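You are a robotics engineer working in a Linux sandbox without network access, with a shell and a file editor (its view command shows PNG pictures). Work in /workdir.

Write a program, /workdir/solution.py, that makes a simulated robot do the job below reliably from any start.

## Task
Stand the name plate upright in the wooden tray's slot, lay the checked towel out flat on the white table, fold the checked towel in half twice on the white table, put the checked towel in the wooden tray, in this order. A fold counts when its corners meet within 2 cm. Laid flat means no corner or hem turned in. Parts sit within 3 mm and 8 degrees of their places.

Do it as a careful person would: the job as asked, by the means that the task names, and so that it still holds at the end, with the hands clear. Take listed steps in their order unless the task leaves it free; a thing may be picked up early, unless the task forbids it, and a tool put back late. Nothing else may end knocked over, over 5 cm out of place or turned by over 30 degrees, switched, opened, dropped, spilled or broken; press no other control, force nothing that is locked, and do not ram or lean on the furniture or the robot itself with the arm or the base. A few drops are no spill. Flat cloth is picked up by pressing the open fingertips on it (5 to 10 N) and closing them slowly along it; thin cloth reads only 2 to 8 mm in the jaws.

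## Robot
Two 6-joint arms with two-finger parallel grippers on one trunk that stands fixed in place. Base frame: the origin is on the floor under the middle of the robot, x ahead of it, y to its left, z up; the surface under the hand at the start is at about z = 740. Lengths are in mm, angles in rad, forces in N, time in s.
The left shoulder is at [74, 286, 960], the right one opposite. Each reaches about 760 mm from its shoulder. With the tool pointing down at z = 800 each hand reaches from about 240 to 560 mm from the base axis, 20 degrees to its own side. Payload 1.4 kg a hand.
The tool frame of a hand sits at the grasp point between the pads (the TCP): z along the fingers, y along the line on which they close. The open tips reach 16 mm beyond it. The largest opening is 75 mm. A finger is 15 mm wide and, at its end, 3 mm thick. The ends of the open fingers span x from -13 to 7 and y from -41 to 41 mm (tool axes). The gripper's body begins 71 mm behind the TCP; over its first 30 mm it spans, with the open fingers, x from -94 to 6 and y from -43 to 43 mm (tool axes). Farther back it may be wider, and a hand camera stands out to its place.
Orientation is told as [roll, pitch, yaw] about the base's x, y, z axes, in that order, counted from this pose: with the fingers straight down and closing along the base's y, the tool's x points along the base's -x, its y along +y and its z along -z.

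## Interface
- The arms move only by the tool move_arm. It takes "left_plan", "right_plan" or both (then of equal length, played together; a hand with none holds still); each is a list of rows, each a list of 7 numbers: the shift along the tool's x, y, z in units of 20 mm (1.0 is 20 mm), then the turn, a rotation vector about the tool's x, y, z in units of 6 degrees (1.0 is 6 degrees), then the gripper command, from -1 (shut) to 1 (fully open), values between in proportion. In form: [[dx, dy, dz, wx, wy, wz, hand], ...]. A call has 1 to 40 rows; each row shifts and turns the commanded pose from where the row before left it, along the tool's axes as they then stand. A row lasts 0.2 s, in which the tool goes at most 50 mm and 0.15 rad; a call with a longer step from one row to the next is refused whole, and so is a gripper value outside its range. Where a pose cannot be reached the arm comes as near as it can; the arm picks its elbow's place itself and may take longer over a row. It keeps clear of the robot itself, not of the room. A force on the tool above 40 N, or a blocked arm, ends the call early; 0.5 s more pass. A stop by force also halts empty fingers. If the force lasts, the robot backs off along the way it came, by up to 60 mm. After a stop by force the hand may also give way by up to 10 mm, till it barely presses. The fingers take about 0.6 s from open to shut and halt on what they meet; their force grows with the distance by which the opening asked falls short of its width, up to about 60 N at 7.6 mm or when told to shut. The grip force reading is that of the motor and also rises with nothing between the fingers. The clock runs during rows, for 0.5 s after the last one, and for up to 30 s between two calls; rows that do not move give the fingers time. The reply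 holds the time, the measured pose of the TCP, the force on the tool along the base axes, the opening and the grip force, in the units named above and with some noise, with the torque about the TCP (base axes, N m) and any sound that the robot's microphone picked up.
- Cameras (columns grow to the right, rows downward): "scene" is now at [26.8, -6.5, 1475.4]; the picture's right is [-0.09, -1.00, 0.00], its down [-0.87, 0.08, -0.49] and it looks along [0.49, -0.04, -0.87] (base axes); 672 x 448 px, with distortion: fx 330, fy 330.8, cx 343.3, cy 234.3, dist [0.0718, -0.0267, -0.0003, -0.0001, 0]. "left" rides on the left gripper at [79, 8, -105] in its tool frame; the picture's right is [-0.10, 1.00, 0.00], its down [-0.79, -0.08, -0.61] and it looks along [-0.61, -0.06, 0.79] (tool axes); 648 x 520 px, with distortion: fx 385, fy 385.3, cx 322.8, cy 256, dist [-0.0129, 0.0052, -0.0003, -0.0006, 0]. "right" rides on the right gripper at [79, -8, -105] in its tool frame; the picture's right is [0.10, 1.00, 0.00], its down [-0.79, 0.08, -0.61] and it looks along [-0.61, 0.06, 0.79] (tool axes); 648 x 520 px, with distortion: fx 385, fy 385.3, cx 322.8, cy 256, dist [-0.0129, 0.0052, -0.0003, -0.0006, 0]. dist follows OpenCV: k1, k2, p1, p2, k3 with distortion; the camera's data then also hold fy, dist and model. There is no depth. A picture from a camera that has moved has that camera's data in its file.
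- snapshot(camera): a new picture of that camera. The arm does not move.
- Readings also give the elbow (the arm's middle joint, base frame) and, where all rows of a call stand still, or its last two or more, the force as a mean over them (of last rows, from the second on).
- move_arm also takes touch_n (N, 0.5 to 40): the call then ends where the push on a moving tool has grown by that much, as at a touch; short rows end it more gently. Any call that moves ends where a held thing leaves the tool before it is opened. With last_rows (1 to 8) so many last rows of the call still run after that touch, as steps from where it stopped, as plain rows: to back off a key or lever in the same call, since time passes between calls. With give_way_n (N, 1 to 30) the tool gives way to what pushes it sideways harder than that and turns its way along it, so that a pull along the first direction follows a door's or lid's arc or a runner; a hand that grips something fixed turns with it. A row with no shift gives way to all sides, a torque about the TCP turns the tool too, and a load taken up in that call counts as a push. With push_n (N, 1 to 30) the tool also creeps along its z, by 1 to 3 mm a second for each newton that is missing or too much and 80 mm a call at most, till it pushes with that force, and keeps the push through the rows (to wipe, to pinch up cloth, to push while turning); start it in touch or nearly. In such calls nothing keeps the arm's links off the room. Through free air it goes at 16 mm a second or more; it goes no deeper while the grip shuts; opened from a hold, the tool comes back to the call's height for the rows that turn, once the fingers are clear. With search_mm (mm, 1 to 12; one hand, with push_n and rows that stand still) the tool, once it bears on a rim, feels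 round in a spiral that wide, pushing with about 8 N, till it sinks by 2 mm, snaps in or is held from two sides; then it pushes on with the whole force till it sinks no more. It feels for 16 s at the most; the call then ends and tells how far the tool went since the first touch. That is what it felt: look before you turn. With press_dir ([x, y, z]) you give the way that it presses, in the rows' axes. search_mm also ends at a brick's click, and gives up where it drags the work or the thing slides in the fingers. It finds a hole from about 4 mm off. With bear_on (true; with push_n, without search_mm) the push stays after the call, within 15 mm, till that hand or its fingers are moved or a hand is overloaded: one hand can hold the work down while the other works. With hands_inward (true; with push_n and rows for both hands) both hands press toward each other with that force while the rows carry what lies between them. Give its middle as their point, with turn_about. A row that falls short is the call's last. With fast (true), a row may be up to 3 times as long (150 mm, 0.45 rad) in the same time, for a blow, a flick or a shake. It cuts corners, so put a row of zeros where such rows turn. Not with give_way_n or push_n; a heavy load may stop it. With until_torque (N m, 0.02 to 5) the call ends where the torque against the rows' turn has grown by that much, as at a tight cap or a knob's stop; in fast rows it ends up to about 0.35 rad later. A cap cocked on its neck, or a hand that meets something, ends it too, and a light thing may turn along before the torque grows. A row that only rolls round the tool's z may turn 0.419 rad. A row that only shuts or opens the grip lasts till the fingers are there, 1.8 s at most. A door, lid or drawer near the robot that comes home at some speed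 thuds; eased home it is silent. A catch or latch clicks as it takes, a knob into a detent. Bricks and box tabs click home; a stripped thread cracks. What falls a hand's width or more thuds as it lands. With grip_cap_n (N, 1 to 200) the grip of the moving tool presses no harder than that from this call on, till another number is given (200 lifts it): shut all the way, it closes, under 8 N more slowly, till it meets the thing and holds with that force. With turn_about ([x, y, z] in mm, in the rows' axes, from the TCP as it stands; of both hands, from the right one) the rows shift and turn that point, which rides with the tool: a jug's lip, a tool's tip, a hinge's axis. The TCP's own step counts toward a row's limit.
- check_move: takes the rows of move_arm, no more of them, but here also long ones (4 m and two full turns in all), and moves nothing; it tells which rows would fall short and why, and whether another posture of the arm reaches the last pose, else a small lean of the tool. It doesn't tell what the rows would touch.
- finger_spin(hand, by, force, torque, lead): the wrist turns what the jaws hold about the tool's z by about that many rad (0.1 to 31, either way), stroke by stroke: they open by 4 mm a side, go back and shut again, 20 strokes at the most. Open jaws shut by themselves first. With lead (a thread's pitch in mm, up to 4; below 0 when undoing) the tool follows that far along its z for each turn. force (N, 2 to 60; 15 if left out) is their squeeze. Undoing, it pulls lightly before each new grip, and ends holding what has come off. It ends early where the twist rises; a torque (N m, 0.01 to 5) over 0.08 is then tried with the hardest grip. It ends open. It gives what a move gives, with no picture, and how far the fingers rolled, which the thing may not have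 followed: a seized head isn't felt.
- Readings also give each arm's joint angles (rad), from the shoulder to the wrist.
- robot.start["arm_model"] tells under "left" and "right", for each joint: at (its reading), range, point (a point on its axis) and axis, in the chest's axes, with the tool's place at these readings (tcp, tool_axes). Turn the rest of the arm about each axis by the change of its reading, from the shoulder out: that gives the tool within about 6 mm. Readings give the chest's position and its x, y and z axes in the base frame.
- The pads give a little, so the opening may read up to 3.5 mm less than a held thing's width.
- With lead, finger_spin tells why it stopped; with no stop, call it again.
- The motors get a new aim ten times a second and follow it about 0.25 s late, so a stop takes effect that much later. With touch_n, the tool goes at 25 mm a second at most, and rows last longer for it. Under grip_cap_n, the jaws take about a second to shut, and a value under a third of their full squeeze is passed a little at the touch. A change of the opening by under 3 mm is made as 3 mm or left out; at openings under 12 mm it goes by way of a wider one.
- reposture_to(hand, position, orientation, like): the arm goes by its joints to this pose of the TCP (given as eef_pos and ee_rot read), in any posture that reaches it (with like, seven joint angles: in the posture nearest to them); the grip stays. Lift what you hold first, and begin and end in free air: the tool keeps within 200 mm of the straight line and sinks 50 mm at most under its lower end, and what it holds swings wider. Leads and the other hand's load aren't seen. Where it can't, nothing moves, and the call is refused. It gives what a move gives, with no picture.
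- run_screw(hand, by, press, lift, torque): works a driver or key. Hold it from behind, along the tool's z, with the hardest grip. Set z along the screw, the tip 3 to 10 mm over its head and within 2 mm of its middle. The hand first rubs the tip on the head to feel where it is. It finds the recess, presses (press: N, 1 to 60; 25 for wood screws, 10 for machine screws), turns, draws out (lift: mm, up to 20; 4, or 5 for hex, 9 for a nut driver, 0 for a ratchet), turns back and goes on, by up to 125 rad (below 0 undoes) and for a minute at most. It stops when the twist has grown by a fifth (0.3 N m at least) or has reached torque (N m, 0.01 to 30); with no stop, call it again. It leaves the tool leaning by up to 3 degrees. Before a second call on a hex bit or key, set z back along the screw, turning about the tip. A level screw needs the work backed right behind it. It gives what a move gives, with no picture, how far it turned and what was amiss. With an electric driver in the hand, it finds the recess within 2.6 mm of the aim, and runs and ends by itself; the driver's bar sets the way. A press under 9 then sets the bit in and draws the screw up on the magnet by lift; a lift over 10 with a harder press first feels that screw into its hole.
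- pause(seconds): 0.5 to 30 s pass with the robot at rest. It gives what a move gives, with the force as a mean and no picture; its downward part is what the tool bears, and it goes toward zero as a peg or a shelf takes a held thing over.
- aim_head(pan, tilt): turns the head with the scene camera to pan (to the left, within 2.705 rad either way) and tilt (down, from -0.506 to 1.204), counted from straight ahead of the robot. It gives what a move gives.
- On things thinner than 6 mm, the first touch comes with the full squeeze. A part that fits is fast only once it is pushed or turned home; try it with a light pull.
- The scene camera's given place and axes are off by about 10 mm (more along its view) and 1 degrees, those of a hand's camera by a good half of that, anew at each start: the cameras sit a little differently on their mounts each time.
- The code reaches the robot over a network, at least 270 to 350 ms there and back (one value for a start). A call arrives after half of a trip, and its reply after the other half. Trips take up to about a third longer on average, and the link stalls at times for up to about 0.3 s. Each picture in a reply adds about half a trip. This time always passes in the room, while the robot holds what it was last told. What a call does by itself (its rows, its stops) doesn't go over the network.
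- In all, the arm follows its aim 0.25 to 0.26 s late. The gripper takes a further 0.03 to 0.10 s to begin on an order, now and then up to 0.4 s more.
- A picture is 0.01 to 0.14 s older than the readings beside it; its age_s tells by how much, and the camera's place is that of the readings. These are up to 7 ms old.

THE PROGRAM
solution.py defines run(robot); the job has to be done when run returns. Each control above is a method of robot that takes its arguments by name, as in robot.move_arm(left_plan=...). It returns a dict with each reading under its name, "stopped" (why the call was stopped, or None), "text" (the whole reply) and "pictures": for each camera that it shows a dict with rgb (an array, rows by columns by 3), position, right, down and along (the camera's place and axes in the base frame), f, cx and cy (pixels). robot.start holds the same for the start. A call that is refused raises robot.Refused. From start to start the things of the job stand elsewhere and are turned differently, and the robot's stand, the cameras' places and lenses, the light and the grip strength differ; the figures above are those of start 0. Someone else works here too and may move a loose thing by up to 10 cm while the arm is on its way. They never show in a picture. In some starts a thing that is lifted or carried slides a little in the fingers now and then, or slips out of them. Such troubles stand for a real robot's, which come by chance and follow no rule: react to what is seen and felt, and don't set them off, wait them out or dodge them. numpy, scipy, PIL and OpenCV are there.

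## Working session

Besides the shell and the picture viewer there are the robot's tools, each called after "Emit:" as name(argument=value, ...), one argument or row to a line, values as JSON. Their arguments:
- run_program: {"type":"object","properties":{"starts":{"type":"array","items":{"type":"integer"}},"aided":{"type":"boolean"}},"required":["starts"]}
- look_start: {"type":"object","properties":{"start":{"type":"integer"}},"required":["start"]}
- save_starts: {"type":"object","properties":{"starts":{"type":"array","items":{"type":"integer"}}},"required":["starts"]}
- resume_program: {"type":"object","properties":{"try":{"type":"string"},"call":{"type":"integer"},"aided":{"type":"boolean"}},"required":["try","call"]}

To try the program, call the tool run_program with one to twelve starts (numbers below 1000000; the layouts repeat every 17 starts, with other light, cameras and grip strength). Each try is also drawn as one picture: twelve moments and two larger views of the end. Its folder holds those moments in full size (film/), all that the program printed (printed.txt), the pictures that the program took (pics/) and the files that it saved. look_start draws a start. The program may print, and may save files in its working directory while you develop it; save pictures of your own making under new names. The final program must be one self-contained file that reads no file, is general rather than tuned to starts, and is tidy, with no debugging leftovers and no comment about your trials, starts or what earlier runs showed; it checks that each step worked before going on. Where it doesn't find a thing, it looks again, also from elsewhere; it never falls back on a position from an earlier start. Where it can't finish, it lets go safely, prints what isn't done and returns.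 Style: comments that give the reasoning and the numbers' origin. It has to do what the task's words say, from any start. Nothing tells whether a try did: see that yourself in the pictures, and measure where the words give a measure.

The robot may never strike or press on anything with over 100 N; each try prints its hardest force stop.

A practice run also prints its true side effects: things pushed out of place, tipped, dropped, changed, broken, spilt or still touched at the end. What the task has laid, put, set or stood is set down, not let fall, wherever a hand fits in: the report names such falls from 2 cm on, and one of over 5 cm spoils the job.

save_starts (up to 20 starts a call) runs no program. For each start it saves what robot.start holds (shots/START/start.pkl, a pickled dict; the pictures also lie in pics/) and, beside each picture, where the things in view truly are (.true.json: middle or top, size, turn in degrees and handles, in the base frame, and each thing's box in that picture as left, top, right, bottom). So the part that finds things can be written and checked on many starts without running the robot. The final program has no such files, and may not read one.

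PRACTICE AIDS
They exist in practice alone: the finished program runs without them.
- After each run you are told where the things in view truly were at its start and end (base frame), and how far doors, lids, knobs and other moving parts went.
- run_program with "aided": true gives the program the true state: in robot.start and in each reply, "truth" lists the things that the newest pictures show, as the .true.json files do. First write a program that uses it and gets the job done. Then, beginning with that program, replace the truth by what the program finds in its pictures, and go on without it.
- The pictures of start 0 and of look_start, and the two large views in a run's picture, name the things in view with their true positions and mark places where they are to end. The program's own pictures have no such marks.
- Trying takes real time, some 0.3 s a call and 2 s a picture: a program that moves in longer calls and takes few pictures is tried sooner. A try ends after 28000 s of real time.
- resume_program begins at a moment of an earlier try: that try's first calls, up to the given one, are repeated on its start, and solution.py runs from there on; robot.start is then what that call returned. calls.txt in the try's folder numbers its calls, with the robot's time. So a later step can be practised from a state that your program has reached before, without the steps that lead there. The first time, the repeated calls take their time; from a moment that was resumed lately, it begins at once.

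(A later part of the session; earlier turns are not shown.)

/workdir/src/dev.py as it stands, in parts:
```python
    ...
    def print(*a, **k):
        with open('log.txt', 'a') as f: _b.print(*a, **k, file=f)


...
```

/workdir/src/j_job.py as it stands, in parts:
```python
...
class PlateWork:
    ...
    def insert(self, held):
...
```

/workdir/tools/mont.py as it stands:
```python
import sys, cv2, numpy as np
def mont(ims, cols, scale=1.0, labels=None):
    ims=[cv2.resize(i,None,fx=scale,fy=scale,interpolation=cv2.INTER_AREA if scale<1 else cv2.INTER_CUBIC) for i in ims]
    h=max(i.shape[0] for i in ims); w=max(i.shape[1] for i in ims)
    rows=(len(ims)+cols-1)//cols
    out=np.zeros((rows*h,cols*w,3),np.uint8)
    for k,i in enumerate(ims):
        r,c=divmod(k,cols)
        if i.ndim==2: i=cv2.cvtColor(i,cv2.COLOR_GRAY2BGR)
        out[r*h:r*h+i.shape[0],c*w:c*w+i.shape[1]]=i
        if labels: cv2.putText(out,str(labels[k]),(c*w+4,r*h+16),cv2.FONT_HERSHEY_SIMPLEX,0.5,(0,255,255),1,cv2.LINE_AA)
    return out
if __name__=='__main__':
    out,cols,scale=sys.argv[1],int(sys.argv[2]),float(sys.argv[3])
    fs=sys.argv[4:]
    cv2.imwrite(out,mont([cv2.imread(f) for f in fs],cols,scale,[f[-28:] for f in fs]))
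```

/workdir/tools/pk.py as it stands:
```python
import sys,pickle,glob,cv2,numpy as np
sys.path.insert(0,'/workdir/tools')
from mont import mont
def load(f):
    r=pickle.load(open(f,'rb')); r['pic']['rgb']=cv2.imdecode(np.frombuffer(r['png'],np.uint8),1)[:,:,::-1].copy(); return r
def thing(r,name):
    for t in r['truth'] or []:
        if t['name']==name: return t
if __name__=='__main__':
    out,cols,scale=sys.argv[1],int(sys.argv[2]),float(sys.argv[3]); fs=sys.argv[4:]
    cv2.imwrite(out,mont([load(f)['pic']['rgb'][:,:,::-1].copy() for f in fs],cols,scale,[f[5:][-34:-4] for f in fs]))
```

View /workdir/tmp/a.png

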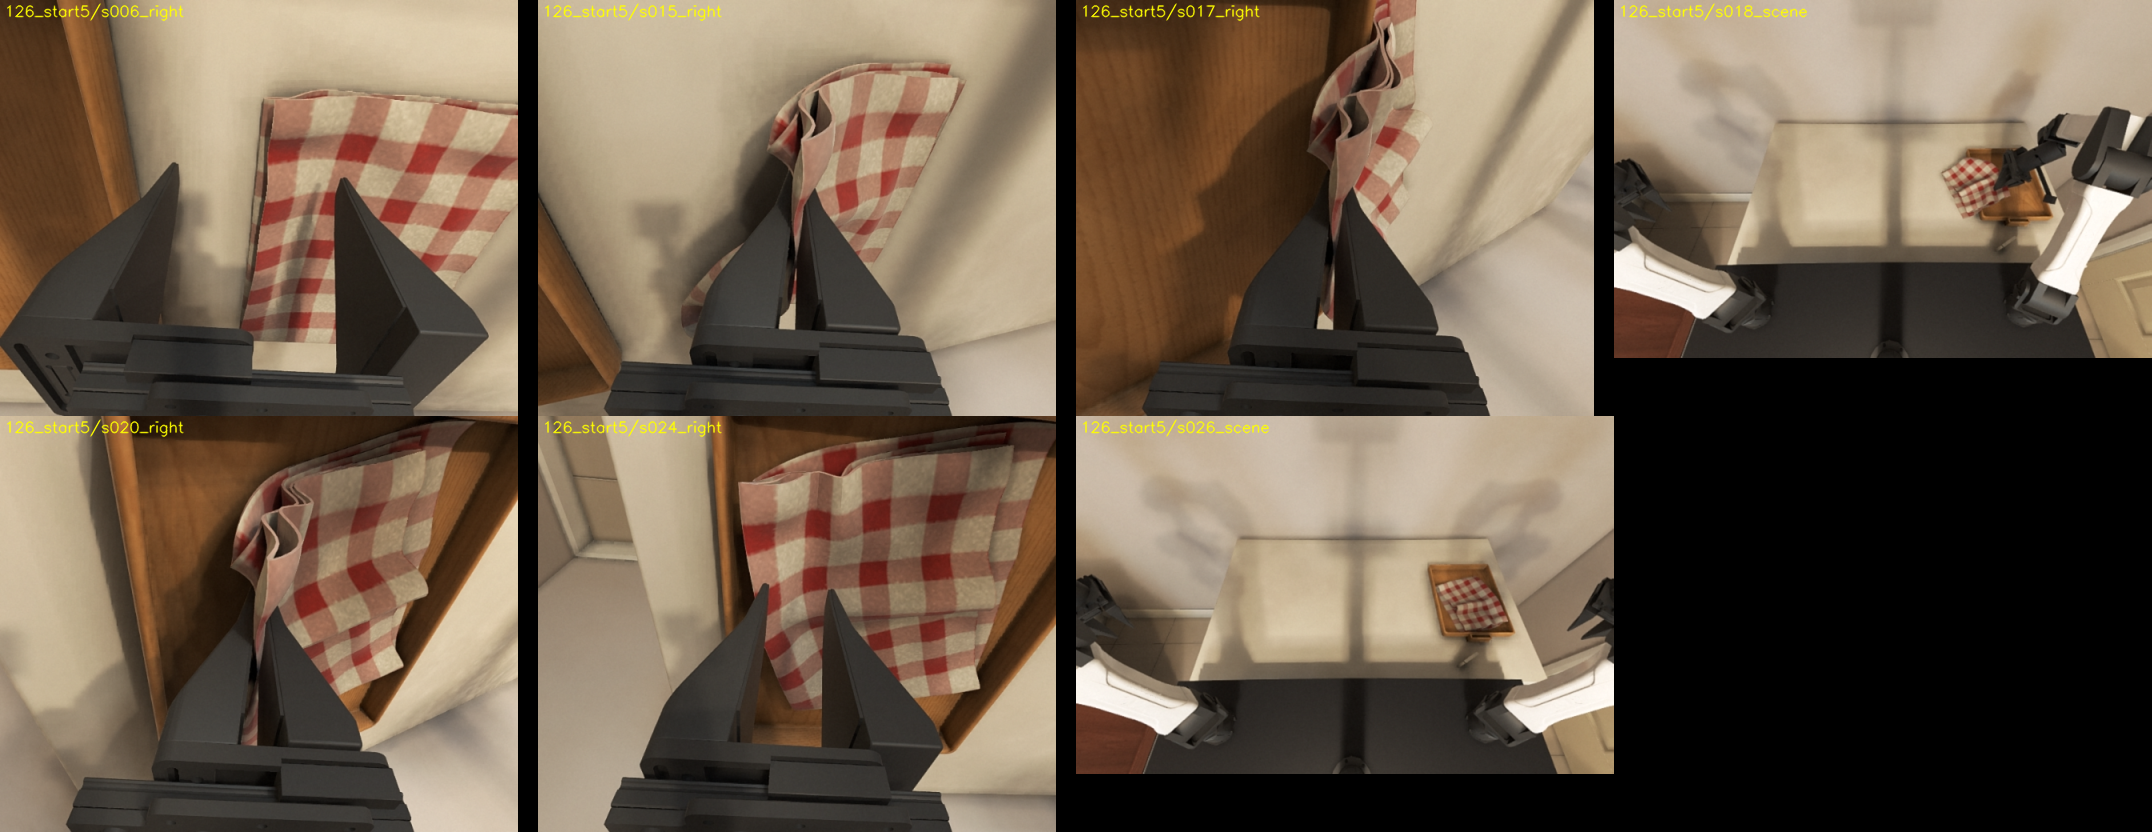

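```bash
cd /workdir; for r in 083 091 092 093; do echo "== $r"; grep -h "FOLD\|left " runs/${r}_start*/log.txt 2>/dev/null | sed 's/FOLD.*true//' | head -9; done; python - <<'E'
import sys; sys.path.insert(0,'/workdir/tools')
from pk import *
for f in ('s002_scene','s025_right','s028_scene','s030_right','s036_scene'):
    t=thing(load(f'runs/125_start5/{f}.pkl'),'checked towel'); print(f,t['corners'],t['own_corners'], {k:v for k,v in t.items() if k not in('corners','own_corners','box')})
E
```

```text
== 083
#6 t409  -145,-114,3 -147,-108,5 -152,-115,0 -158,-110,0 gaps [6, 7, 13, 10, 7, 13]
#13 t420  -138,-118,3 -139,-111,6 -144,-119,0 -150,-114,0 gaps [7, 7, 13, 11, 6, 12]
#15 t424  -117,247,4 -110,249,6 -119,254,0 -116,260,0 gaps [7, 6, 13, 11, 8, 13]
#18 t427  -120,164,2 -113,165,5 -117,181,0 -115,182,1 gaps [7, 2, 18, 17, 17, 17]
#20 t431  -122,52,11 -114,51,13 -115,74,6 -115,73,8 gaps [8, 2, 22, 24, 23, 22]
#26 t440  -125,52,11 -117,52,13 -117,74,6 -117,73,8 gaps [8, 2, 22, 23, 23, 21]
== 091
#6 t409  -146,-114,3 -147,-108,5 -153,-115,0 -159,-110,0 gaps [6, 7, 13, 10, 7, 13]
#13 t420  -142,-118,4 -143,-111,5 -146,-119,0 -152,-114,0 gaps [7, 7, 11, 9, 5, 10]
#15 t424  -132,249,3 -124,245,5 -135,255,0 -132,261,1 gaps [9, 6, 12, 15, 7, 18]
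#18 t427  -142,139,3 -130,141,5 -148,147,0 -145,151,1 gaps [12, 5, 12, 19, 10, 18]
#20 t431  -138,39,32 -132,37,25 -138,56,26 -138,54,29 gaps [9, 3, 15, 19, 18, 18]
#26 t439  -138,39,32 -132,38,25 -138,56,27 -138,55,29 gaps [9, 2, 16, 19, 17, 18]
== 092
#6 t409  -146,-114,3 -147,-108,5 -153,-115,0 -159,-110,0 gaps [6, 7, 13, 10, 7, 13]
#12 t419  -147,-112,3 -148,-105,5 -152,-113,0 -159,-108,0 gaps [7, 8, 13, 10, 5, 12]
#14 t423  -106,202,5 -94,206,6 -106,335,0 -101,339,1 gaps [12, 6, 137, 129, 133, 133]
#17 t426  -98,130,5 -84,137,8 -56,324,0 -49,326,1 gaps [15, 7, 202, 189, 198, 192]
#19 t431  -109,38,6 -94,43,8 27,245,0 34,241,1 gaps [15, 8, 248, 236, 248, 236]
#25 t439  -114,39,6 -98,43,8 28,243,0 35,239,1 gaps [16, 8, 250, 237, 249, 237]
== 093
#6 t409  -146,-114,3 -147,-108,5 -153,-115,0 -159,-110,0 gaps [6, 7, 13, 10, 7, 13]
#12 t419  -138,-120,4 -139,-113,6 -140,-121,0 -148,-117,0 gaps [7, 8, 11, 10, 5, 11]
#14 t423  -102,232,3 -96,232,5 -102,233,0 -100,241,0 gaps [6, 8, 9, 7, 3, 11]
#17 t426  -105,141,9 -100,137,15 -105,139,0 -101,146,0 gaps [8, 8, 11, 15, 9, 17]
#19 t431  -106,44,8 -102,35,9 -76,57,6 -103,53,6 gaps [9, 27, 9, 34, 32, 18]
#25 t440  -110,48,8 -107,39,9 -78,59,6 -106,55,6 gaps [9, 28, 8, 35, 33, 16]
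s002_scene [[583.0, -81.0, 753.0], [371.0, -81.0, 741.0], [368.0, -236.0, 759.0], [581.0, -241.0, 752.0]] [[372.0, -89.0, 743.0], [370.0, -82.0, 743.0], [371.0, -81.0, 741.0], [364.0, -95.0, 743.0]] {'name': 'checked towel', 'centre': [472.0, -159.0, 744.0], 'top_z': 760.0, 'lies_open': 0.26}
s025_right [[580.0, -71.0, 750.0], [364.0, -76.0, 741.0], [382.0, -232.0, 772.0], [558.0, -220.0, 787.0]] [[365.0, -85.0, 743.0], [363.0, -78.0, 744.0], [364.0, -76.0, 741.0], [358.0, -91.0, 743.0]] {'name': 'checked towel', 'centre': [468.0, -144.0, 759.0], 'top_z': 819.0, 'lies_open': 0.22}
s028_scene [[372.0, -239.0, 741.0], [393.0, -355.0, 763.0], [552.0, -393.0, 798.0], [577.0, -243.0, 760.0]] [[370.0, -254.0, 742.0], [371.0, -250.0, 742.0], [372.0, -239.0, 741.0], [365.0, -257.0, 743.0]] {'name': 'checked towel', 'centre': [473.0, -310.0, 778.0], 'top_z': 839.0, 'lies_open': 0.2}
s030_right [[371.0, -280.0, 743.0], [391.0, -405.0, 753.0], [551.0, -437.0, 782.0], [575.0, -281.0, 789.0]] [[366.0, -288.0, 770.0], [366.0, -285.0, 771.0], [371.0, -280.0, 743.0], [363.0, -290.0, 768.0]] {'name': 'checked towel', 'centre': [471.0, -352.0, 780.0], 'top_z': 828.0, 'lies_open': 0.21}
s036_scene [[570.0, -357.0, 764.0], [363.0, -360.0, 747.0], [379.0, -489.0, 758.0], [578.0, -512.0, 754.0]] [[359.0, -383.0, 748.0], [360.0, -380.0, 749.0], [363.0, -360.0, 747.0], [356.0, -385.0, 747.0]] {'name': 'checked towel', 'centre': [472.0, -436.0, 753.0], 'top_z': 784.0, 'lies_open': 0.24}
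```

```bash
cd /workdir && wc -l src/*.py && cat src/m_fold.py
```

```text
   391 src/a_core.py
   163 src/b_tray.py
   154 src/c_plate.py
   282 src/d_towel.py
   101 src/dev.py
   311 src/j_job.py
   304 src/k_cloth.py
   289 src/l_flat.py
   317 src/m_fold.py
  2312 total


# ---------------------------------------------------------------- steps 3 and 4: folding, and into the tray

FOLDED = {1: vec(437, 157), 2: vec(222, 164)}      # as measured: each fold's bend takes up a few mm
HALF = FOLDED[1][1] / 2
LAYER = 1.15             # the cloth's thickness, as felt
BITE = 39.0              # less than two checks of cloth slide under the finger instead of rising
GAP = 11.0               # the outer finger comes down this far beyond the hems

END_SPAN, END_LEAN = 124.0, np.radians(30)         # leaning apart, two grippers that face each other come this close


def facing(tips, out, z, slant=0.0, tilt=0.0, lean=END_LEAN):
    """Both hands' poses at an end of the towel that points along the heading out. slant raises
    the left hand and lowers the right one; tilt swings the fingertips outward."""
    middle, turn, poses = at_height(tips.mean(0), z), rot(-slant * along(out)), {}
    for hand, tip in zip(HANDS, tips):
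        R = turn @ rot(tilt * along(out - np.pi / 2)) @ tool_down(out + SIDE[hand] * np.pi / 2, lean)
        poses[hand] = middle + turn @ (at_height(tip, z) - middle) - TIP * R[:, 2], R
    return poses


def across(end, width, back=0.0):
    """The left and the right hand's point of an end, which is a frame in its middle with x pointing outward."""
    return out_of(end, [(-back, -SIDE[hand] * width / 2) for hand in HANDS])


def jaw_pose(tip, R, out, width):
    """The pose in which the inner one of two fingertips, that far apart, is at tip."""
    return tip + width / 2 * R[:, 1] * np.sign(R[:, 1] @ out) - TIP * R[:, 2], R


class Folding(ClothHands):
    """The first fold is made by lifting the towel by the fold line; the corners then miss by twice the pinch's
    error. A pinch doesn't take several layers surely, so from then on the towel is held by its edges."""

    def run(self, folds=0, toward=0.0, way=1, last=3):
        side = SIDE[self.station.near]
        for _ in range(14):
            try:
                if folds == 0:
                    way = self.first_fold(Flattening(self.station).run())
                    folds, toward = 1, side * np.pi / 2
                    continue
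                top, frame = self.packet(folds, toward)
                if folds == last: return
                if frame is None:
                    folds = 0
                elif folds == 1:
                    toward, end = side * np.radians(140), self.turn_end(frame)
                    if end is not None:
                        self.second_fold(end, way)
                        folds, toward = 2, (1 - way) * np.pi / 2       # the closed edge is on the tray's side of this heading
                else:
                    toward = 0.0
                    if self.stow(top, frame):
                        return
            except Lost as lost:
                blame(lost)
                self.put_down()
        raise Trouble("the towel is not folded")

    def packet(self, folds, toward):
        """The view, and the folded towel's frame, with x along its length and as near to that heading as can be;
        None for the frame if the size is wrong."""
        top = self.look()
        sheets = top.sheets()
        if not sheets:
            return top, None
        frame, size = sheets[0].outline()
        if size[0] < size[1]:
            frame, size = frame + (0, 0, np.pi / 2), size[::-1]
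        frame[2] = toward + wrap(frame[2] - toward, np.pi)
        dev_fold(self.body, frame, size, sheets[0])
        return top, frame if (np.abs(size - FOLDED[folds]) < 22).all() else None

    def slide(self, frame, goal, places, width):
        """Moves the towel from frame to goal under fingertips that press on these places of it. Cloth
        holds better on cloth than on the table, so the layers stay as they are."""
        body, ways = self.body, {}
        for hand, place in places.items():
            steps = [frame + s * (goal - frame) for s in np.linspace(0, 1, 7)]
            ahead = self.azimuth(hand, out_of(steps[3], place))
            yaw = ahead + wrap(steps[3][2] + np.pi / 2 - ahead, np.pi if len(places) > 1 else 1e-6) - steps[3][2]
            ways[hand] = [body.arm[hand].reach(at_height(out_of(step, place), TABLE_Z + 3), yaw + step[2], 0.0, True, 40) for step in steps]
            if not all(ways[hand]):
                raise OutOfReach
        pressed = {h: [self.pressed(h, *pose, 6) for pose in way] for h, way in ways.items()}
        self.hover({h: way[0] for h, way in ways.items()}, 45, opening(width))
        body.move({h: [(way[0][0] + 12 * UP, way[0][1]), pressed[h][0]] for h, way in ways.items()}, step=9, rest=1)
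        if width:                # it takes both fingertips to turn the towel with one hand
            self.level(places)
        body.move({h: [(p, R @ way[0][1].T @ body.aim(h)[1]) for p, R in way] for h, way in pressed.items()}, step=12)
        body.move({h: (way[-1][0] + 60 * UP, way[-1][1]) for h, way in ways.items()}, step=14)

    def sight(self, end, back, slack):
        """Each hand's camera finds the corner on its side. Returns the end's frame, and where the fingertips hold it."""
        views = {hand: Top(self.body.look(hand), self.station.table, self.station.tray) for hand in HANDS}
        for reach in (slack, 18):
            turns = [wrap(close.grain(point) - end[2], np.pi / 2) for point, close in zip(across(end, 100, 25), views.values())]
            end, corners = end + (0, 0, np.mean(turns)), []
            for hand, close in views.items():
                sides = np.sort(-SIDE[hand] * vec(HALF - 45 - reach / 2, HALF + reach + 8))
                box = close.extent(end, (-back, sides[0]), (reach + 8, sides[1]))
                if box is None:
                    raise Lost
                corners.append(vec(box[1, 0], box[int(SIDE[hand] < 0), 1]))
            shift, run, corners = np.mean(corners, 0), corners[1] - corners[0], out_of(end, corners)
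            print("   end", shift, run, np.degrees(turns), *corners)
            if np.abs(shift).max() > reach + 4 or abs(run[0]) > 25 or abs(run[1] - 2 * HALF) > 25:
                raise Lost
            end = np.r_[corners.mean(0), end[2]]
        dev_fold(self.body, end, run, None)
        return end, corners + across(end, END_SPAN - 2 * HALF) - end[:2]

    def take_edge(self, poses, out, layers, bite, more=0, shut=0, gap=GAP):
        """poses: where each hand's inner finger pins all layers. The outer one comes along the table and pushes their edges
        up against it. Till they have all begun to rise, the hand rolls so that this finger stays down."""
        body, wide = self.body, bite + gap

        def rolled(R, width):
            return rot(np.arcsin(layers * LAYER / (max(width, bite - V.get('rl', 0)) + 3)) * np.cross(UP, out)) @ R

        def at(height):
            return {h: jaw_pose(p + TIP * R[:, 2] + height * UP, rolled(R, wide), out, wide)
                    for h, (p, R) in poses.items()}

        body.move(at(25), step=15, grip=opening(wide), rest=1)
        self.press(at(0), 2.5, more)
        strokes = {}
        for hand, (_, upright) in poses.items():
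            p, R = body.aim(hand)
            pin, R = p - jaw_pose(np.zeros(3), R, out, wide)[0], rolled(np.eye(3), wide).T @ R
            strokes[hand] = [(*jaw_pose(pin, rolled(R, width), out, width), opening(width)) for width in np.r_[wide - 5:shut + 3:-5, [shut] * 3]]
            self.holds[hand] = heading(-out) - yaw_of(upright)
        if V.get('watch'):
            for a, b in ((0, 3), (3, 5), (5, 7), (7, 9), (9, 11)):
                body.play({h: way[a:b] for h, way in strokes.items()}); body.look('right'); dev_fold(body, np.r_[poses['right'][0][:2], heading(out)], np.r_[body.width('right'), body.now['right_wrist_force'][2], body.tip('right') - poses['right'][0] - TIP * poses['right'][1][:, 2]], None)
            strokes = {h: way[11:] for h, way in strokes.items()}
        if body.play(strokes):
            body.jaws(poses, opening(shut), rows=2)
        print("#%d edge" % body.robot.n, [(h[0], body.width(h), body.tip(h) - p - TIP * R[:, 2]) for h, (p, R) in poses.items()])

    def lay_edge(self, poses, out):
        """Lets go at these poses. Only the outer finger moves, and the cloth springs after it."""
        body = self.body
        body.move(poses, step=10, rest=1)
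        tips = {hand: body.tip(hand) for hand in poses}
        body.play({h: [(*jaw_pose(p + TIP * R[:, 2], R, out, width), opening(width + body.width(h))) for width in (0, 5, 10, 15, 20, 24, 24)]
                   for h, (p, R) in poses.items()})
        self.holds.clear()
        body.move({h: (body.aim(h)[0] - 45 * R[:, 2] + 15 * UP, R) for h, (_, R) in poses.items()}, step=12)
        print("   laid", [(tips[h] - p - TIP * R[:, 2]) for h, (p, R) in poses.items()])
        return tips

    def pat(self, hand, points, ridge, layers):
        """Presses a ridge flat at these points, with the fingertips in line with it."""
        way = []
        for point in points:
            p, R = self.pinch_pose(hand, Spot(point, ridge, self.azimuth(hand, point)), 30)
            way += [(p + (layers * LAYER + height) * UP, R) for height in (24, -12, -12, 24)]
        self.body.move({hand: (way[0][0] + 25 * UP, way[0][1])}, by_joints=True, grip=opening(32))
        self.body.settle([hand])
        self.body.move({hand: way + [(way[-1][0] + 25 * UP, way[-1][1])]}, step=12)

    def carry_end(self, way, step):
        """way: the fingertips' places, the end's heading and its height. The hands gain reach by swinging away from the robot."""
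        body, goals = self.body, []
        for place in way:
            options = (facing(*place, tilt=-tilt) for tilt in np.radians(np.arange(0, 80, 5)))
            goals.append(next((poses for poses in options if all(body.arm[h].fits(*poses[h]) for h in HANDS)), None))
        if None in goals or body.move({h: [poses[h] for poses in goals] for h in HANDS}, step=step):
            raise Lost("carry_end %s" % (None in goals))
        print("   w", [body.width(hand) for hand in HANDS])
        if min(body.width(hand) for hand in HANDS) < 0.5:
            raise Lost

    def turn_end(self, frame):
        """Brings an end of the towel, once folded, to where both hands reach it. Returns its frame if it is there already."""
        hand, side = self.station.near, SIDE[self.station.near]
        end = np.r_[out_of(frame, (FOLDED[1][0] / 2, 0)), frame[2]]
        goal = vec(max(self.room()[0] + 75, 340), -side * 25, side * np.radians(144))
        if abs(wrap(end[2] - goal[2])) < 0.12 and norm(end[:2] - goal[:2]) < 35:
            return end
        self.slide(end, goal, {hand: (-80, 0), OTHER[hand]: (-335, 0)}, 0)

    def first_fold(self, sheet):
        """The hands lift the towel by its middle line. An old crease can draw a pleat a row aside, which would put the corners
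        35 mm apart. So each hand counts the stripes on both flanks, and tries again farther in if they are uneven."""
        body, inset = self.body, V.get('inset1', 31)
        spots = line_spots(sheet, TOWEL[1] / 2, inset)
        inked = np.diff(sheet.pattern(vec((10, TOWEL[1] / 2 - 10), (10, TOWEL[1] / 2 + 10))))[0] * CHECK / 2

        def middle(close, spot, gathered):
            """How far the middle line lies from the spot, when that much cloth is drawn in from each side."""
            frame, sides = np.r_[spot.point, spot.closing], np.sort(np.sin(spot.inward - spot.closing) * vec(-10, 50))
            flanks = [close.stripe(frame, (x - 40, sides[0]), (x + 40, sides[1])) - inked + np.sign(x) * gathered
                      for x in (-40 - 1.75 * gathered, 40 + 1.75 * gathered)]
            print("   flanks", wrap(np.array(flanks), 40))
            return np.angle(np.exp(1j * np.pi * np.array(flanks) / CHECK).sum()) * CHECK / np.pi

        shifts, views = self.match(spots, sheet.top)
        spots, errors = {hand: shifted(spot, shifts[hand]) for hand, spot in spots.items()}, dict.fromkeys(HANDS, 0.0)
        for move in (18, 18, -54, 0):
            spots = {h: shifted(spot, (middle(views[h], spot, 3) + 0.25 * errors[h]) * along(spot.closing)[:2]) for h, spot in spots.items()}
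            self.pinch(spots, 2.5)
            spots = {hand: spot._replace(point=body.tip(hand)[:2]) for hand, spot in spots.items()}
            errors = {h: middle(Top(body.look(h), self.station.table, self.station.tray), spot, 20) for h, spot in spots.items()}
            print("   errors", errors)
            spots = {h: shifted(spot, move * along(spot.inward)[:2]) for h, spot in spots.items() if abs(errors[h]) > V.get('even', 6)}
            if not spots or not move:
                break
            self.let_go(list(spots))
            views = self.peer(spots, 30)
        span, side = norm(body.tip("left") - body.tip("right")) + 12, SIDE[self.station.near]
        tips = np.array([corner.frame[:2] for corner in sheet.corners])
        run = tips[1] - tips[0]
        end = np.argsort(tips @ run * np.sign(run[1]) * side)[2:]
        way = 1 if (end[tips[end, 0].argmin()] - sheet.white_corner()) % 2 == 0 else -1
        print("   way", way)
        x = max(self.room()[0] + 195, 480) if way > 0 else max(self.room()[0] + 60, 360)
        self.lay_doubled(TOWEL[1] / 2, span, way, x, -side * V.get('aside', 60))
        for h in HANDS: body.look(h)
        return way

    def second_fold(self, end, way=1):
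        """Both hands hang the towel by one end and lay it down in a U, so that the held end lands the way it lay."""
        body, near, far_hand = self.body, self.room()[0], OTHER[self.station.near]
        self.hover(facing(across(end, 195, 15), end[2], TABLE_Z + 60, lean=np.radians(17)), 0, 1.0)
        end, holds = self.sight(end, 70, 30)
        out, stack = along(end[2]), TABLE_Z + 2 * LAYER + 3      # a leaning fingertip touches with its edge
        tips = holds - BITE * out[:2]
        self.take_edge(facing(tips, end[2], stack), out, 2, BITE)
        self.lay_in_u(end, tips, way)

    def lay_in_u(self, end, tips, closed=1):
        body, near, far_hand = self.body, self.room()[0], OTHER[self.station.near]
        out, stack = along(end[2]), TABLE_Z + 2 * LAYER + 3
        self.carry_end([(tips, end[2], stack + 20), (tips - 20 * out[:2], end[2], stack + 70)], 12)
        square, hanging = end[2] + wrap(np.pi - end[2]), FOLDED[1][0] - BITE
        start, top, high, slant = max(240, near + 5), TABLE_Z + hanging + 25, TABLE_Z + 170, np.radians(V.get('slant', 0))

        def at(x, z, slant=0.0, yaw=0.0):
            return across(vec(x, 0, square + yaw), END_SPAN), square + yaw, z, slant

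        def arc(goal, out, angles):
            return [(goal + (at(far, 0)[0] - goal) * (1 - np.sin(a)), out, stack + 12 + (high - stack - 12) * np.cos(a) ** 1.3)
                    for a in np.radians(angles)]

        self.carry_end([at(430, 950), at(400, top, slant)], 20)
        self.carry_end([at(start, top, slant)], 20)
        dev_look(body, vec(0, 0, 0))
        # The hands outrun what they pay out, so the lower half is dragged straight by about 50 mm.
        far = V.get('far', 655)
        end, brush = vec(far - 305, 0, square), V.get('brush', 120)
        way = [at(start + s * brush, top - 12 - V.get('dip', 40) * s, slant) for s in (0, 0.33, 0.67, 1)]
        way += [at(start + brush + s * (far - start - brush), top - 57 - (top - 57 - high) * s ** V.get('e', 1.2), slant * (1 - s)) for s in np.linspace(0, 1, 7)[1:]]
        for part in (way[:2], way[2:3], way[3:4], way[4:6], way[6:8], way[8:]) if V.get('trace') else [way]:
            self.carry_end(part, 15)
            dev_look(body, vec(0, 0, 0))
        if V.get('stop'): return
        self.carry_end(arc(across(end, END_SPAN, BITE), square, (13, 26, 39, 50)), 15)
        end, holds = self.sight(end, 60, 40)
        out = along(end[2])
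        goal = holds + out_of(vec(0, 0, end[2]), (-V.get('short', 32), SIDE[self.station.near] * closed * V.get('bias', 3)))
        self.carry_end(arc(goal, end[2], (62, 74, 90)), 15)
        self.lay_edge(facing(goal, end[2], stack + 7, tilt=np.radians(35)), out)
        for h in HANDS: body.look(h)
        dev_fold(body, end, vec(0, 0), None)
        self.station.park([self.station.near])
        self.pat(far_hand, across(np.r_[goal.mean(0), end[2]], 90, -V.get('ridge', 6)), end[2] + np.pi / 2, 4)
        body.look(far_hand)
        dev_fold(body, end, vec(0, 0), None)

    def stow(self, top, frame):
        """Hanging free, the layers would fan out. So the hand on the tray's side lifts only the closed edge
        that faces the tray, and draws the towel in over the rim. Returns whether it has done so."""
        body, hand, tray = self.body, self.station.near, self.station.tray
        side, bite = SIDE[hand], V.get('bite', 46)
        place = into(tray, frame)
        goal = np.r_[out_of(tray, (V.get('gx', 5), -side * (TRAY_HALF[1] + HALF + 60))), tray[2]]
        if abs(place[0] - V.get('gx', 5)) > 14 or not 40 < -side * place[1] - TRAY_HALF[1] - HALF < 110 or abs(frame[2] - tray[2]) > 0.08:
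            self.slide(frame, goal, {hand: (0, 0)}, 70)
            return False
        edge = np.r_[out_of(frame, (V.get('v', 0), side * FOLDED[2][1] / 2)), frame[2] + side * np.pi / 2]
        shifts, views = self.match({hand: Spot(edge[:2], edge[2], frame[2])}, top)
        edge[:2] += shifts[hand]
        box = views[hand].extent(edge, (-50, -35), (30, 35))
        if box is None:
            raise Lost
        edge[:2] = out_of(edge, (box[1, 0], 0))
        dev_fold(body, edge, box[1], None)
        out, pin = along(edge[2]), np.r_[out_of(edge, (-bite, 0)), TABLE_Z + 4 * LAYER]
        p, upright = self.pinch_pose(hand, Spot(pin[:2], edge[2], frame[2]), 10)
        self.take_edge({hand: (p + 4 * LAYER * UP, upright)}, out, 4, bite, V.get('more', 0))

        def pose(point, z, tilt):
            R = rot(np.radians(tilt) * np.cross(UP, out)) @ upright
            return at_height(point, z) - TIP * R[:, 2], R

        body.move({hand: [pose(pin, TABLE_Z + 18, 0), pose(pin, TABLE_Z + 45, 15)]}, step=12)
        close = Top(body.look(hand), self.station.table, self.station.tray)
        left = close.at(out_of(edge, cells((-12, -10), (-4, 10)) * RES)).mean()
        print("   left %.2f w %.1f" % (left, body.width(hand)))
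        dev_fold(body, edge, vec(0, 0), None)
        h, roll = V.get('h', 68), V.get('roll', 35)
        way = [out_of(tray, (into(tray, pin)[0], side * y)) for y in (-TRAY_HALF[1] - 70, -70, 10, HALF - bite / 2 + V.get('over', 12))]
        body.move({hand: [pose(way[0], TABLE_Z + h, roll), pose(way[1], TABLE_Z + h, roll)]}, step=12)
        body.look(hand); dev_look(body, tray)
        body.move({hand: [pose(way[2], TABLE_Z + h * 0.75, roll), pose(way[3], RIM_Z, roll * 0.7)]}, step=12)
        body.look(hand); dev_fold(body, tray, vec(0, 0), None)
        self.lay_edge({hand: pose(way[3], TRAY_FLOOR + 8, 0)}, out)
        body.look(hand)
        self.look()
        dev_fold(body, tray, vec(0, 0), None)
        return True
```

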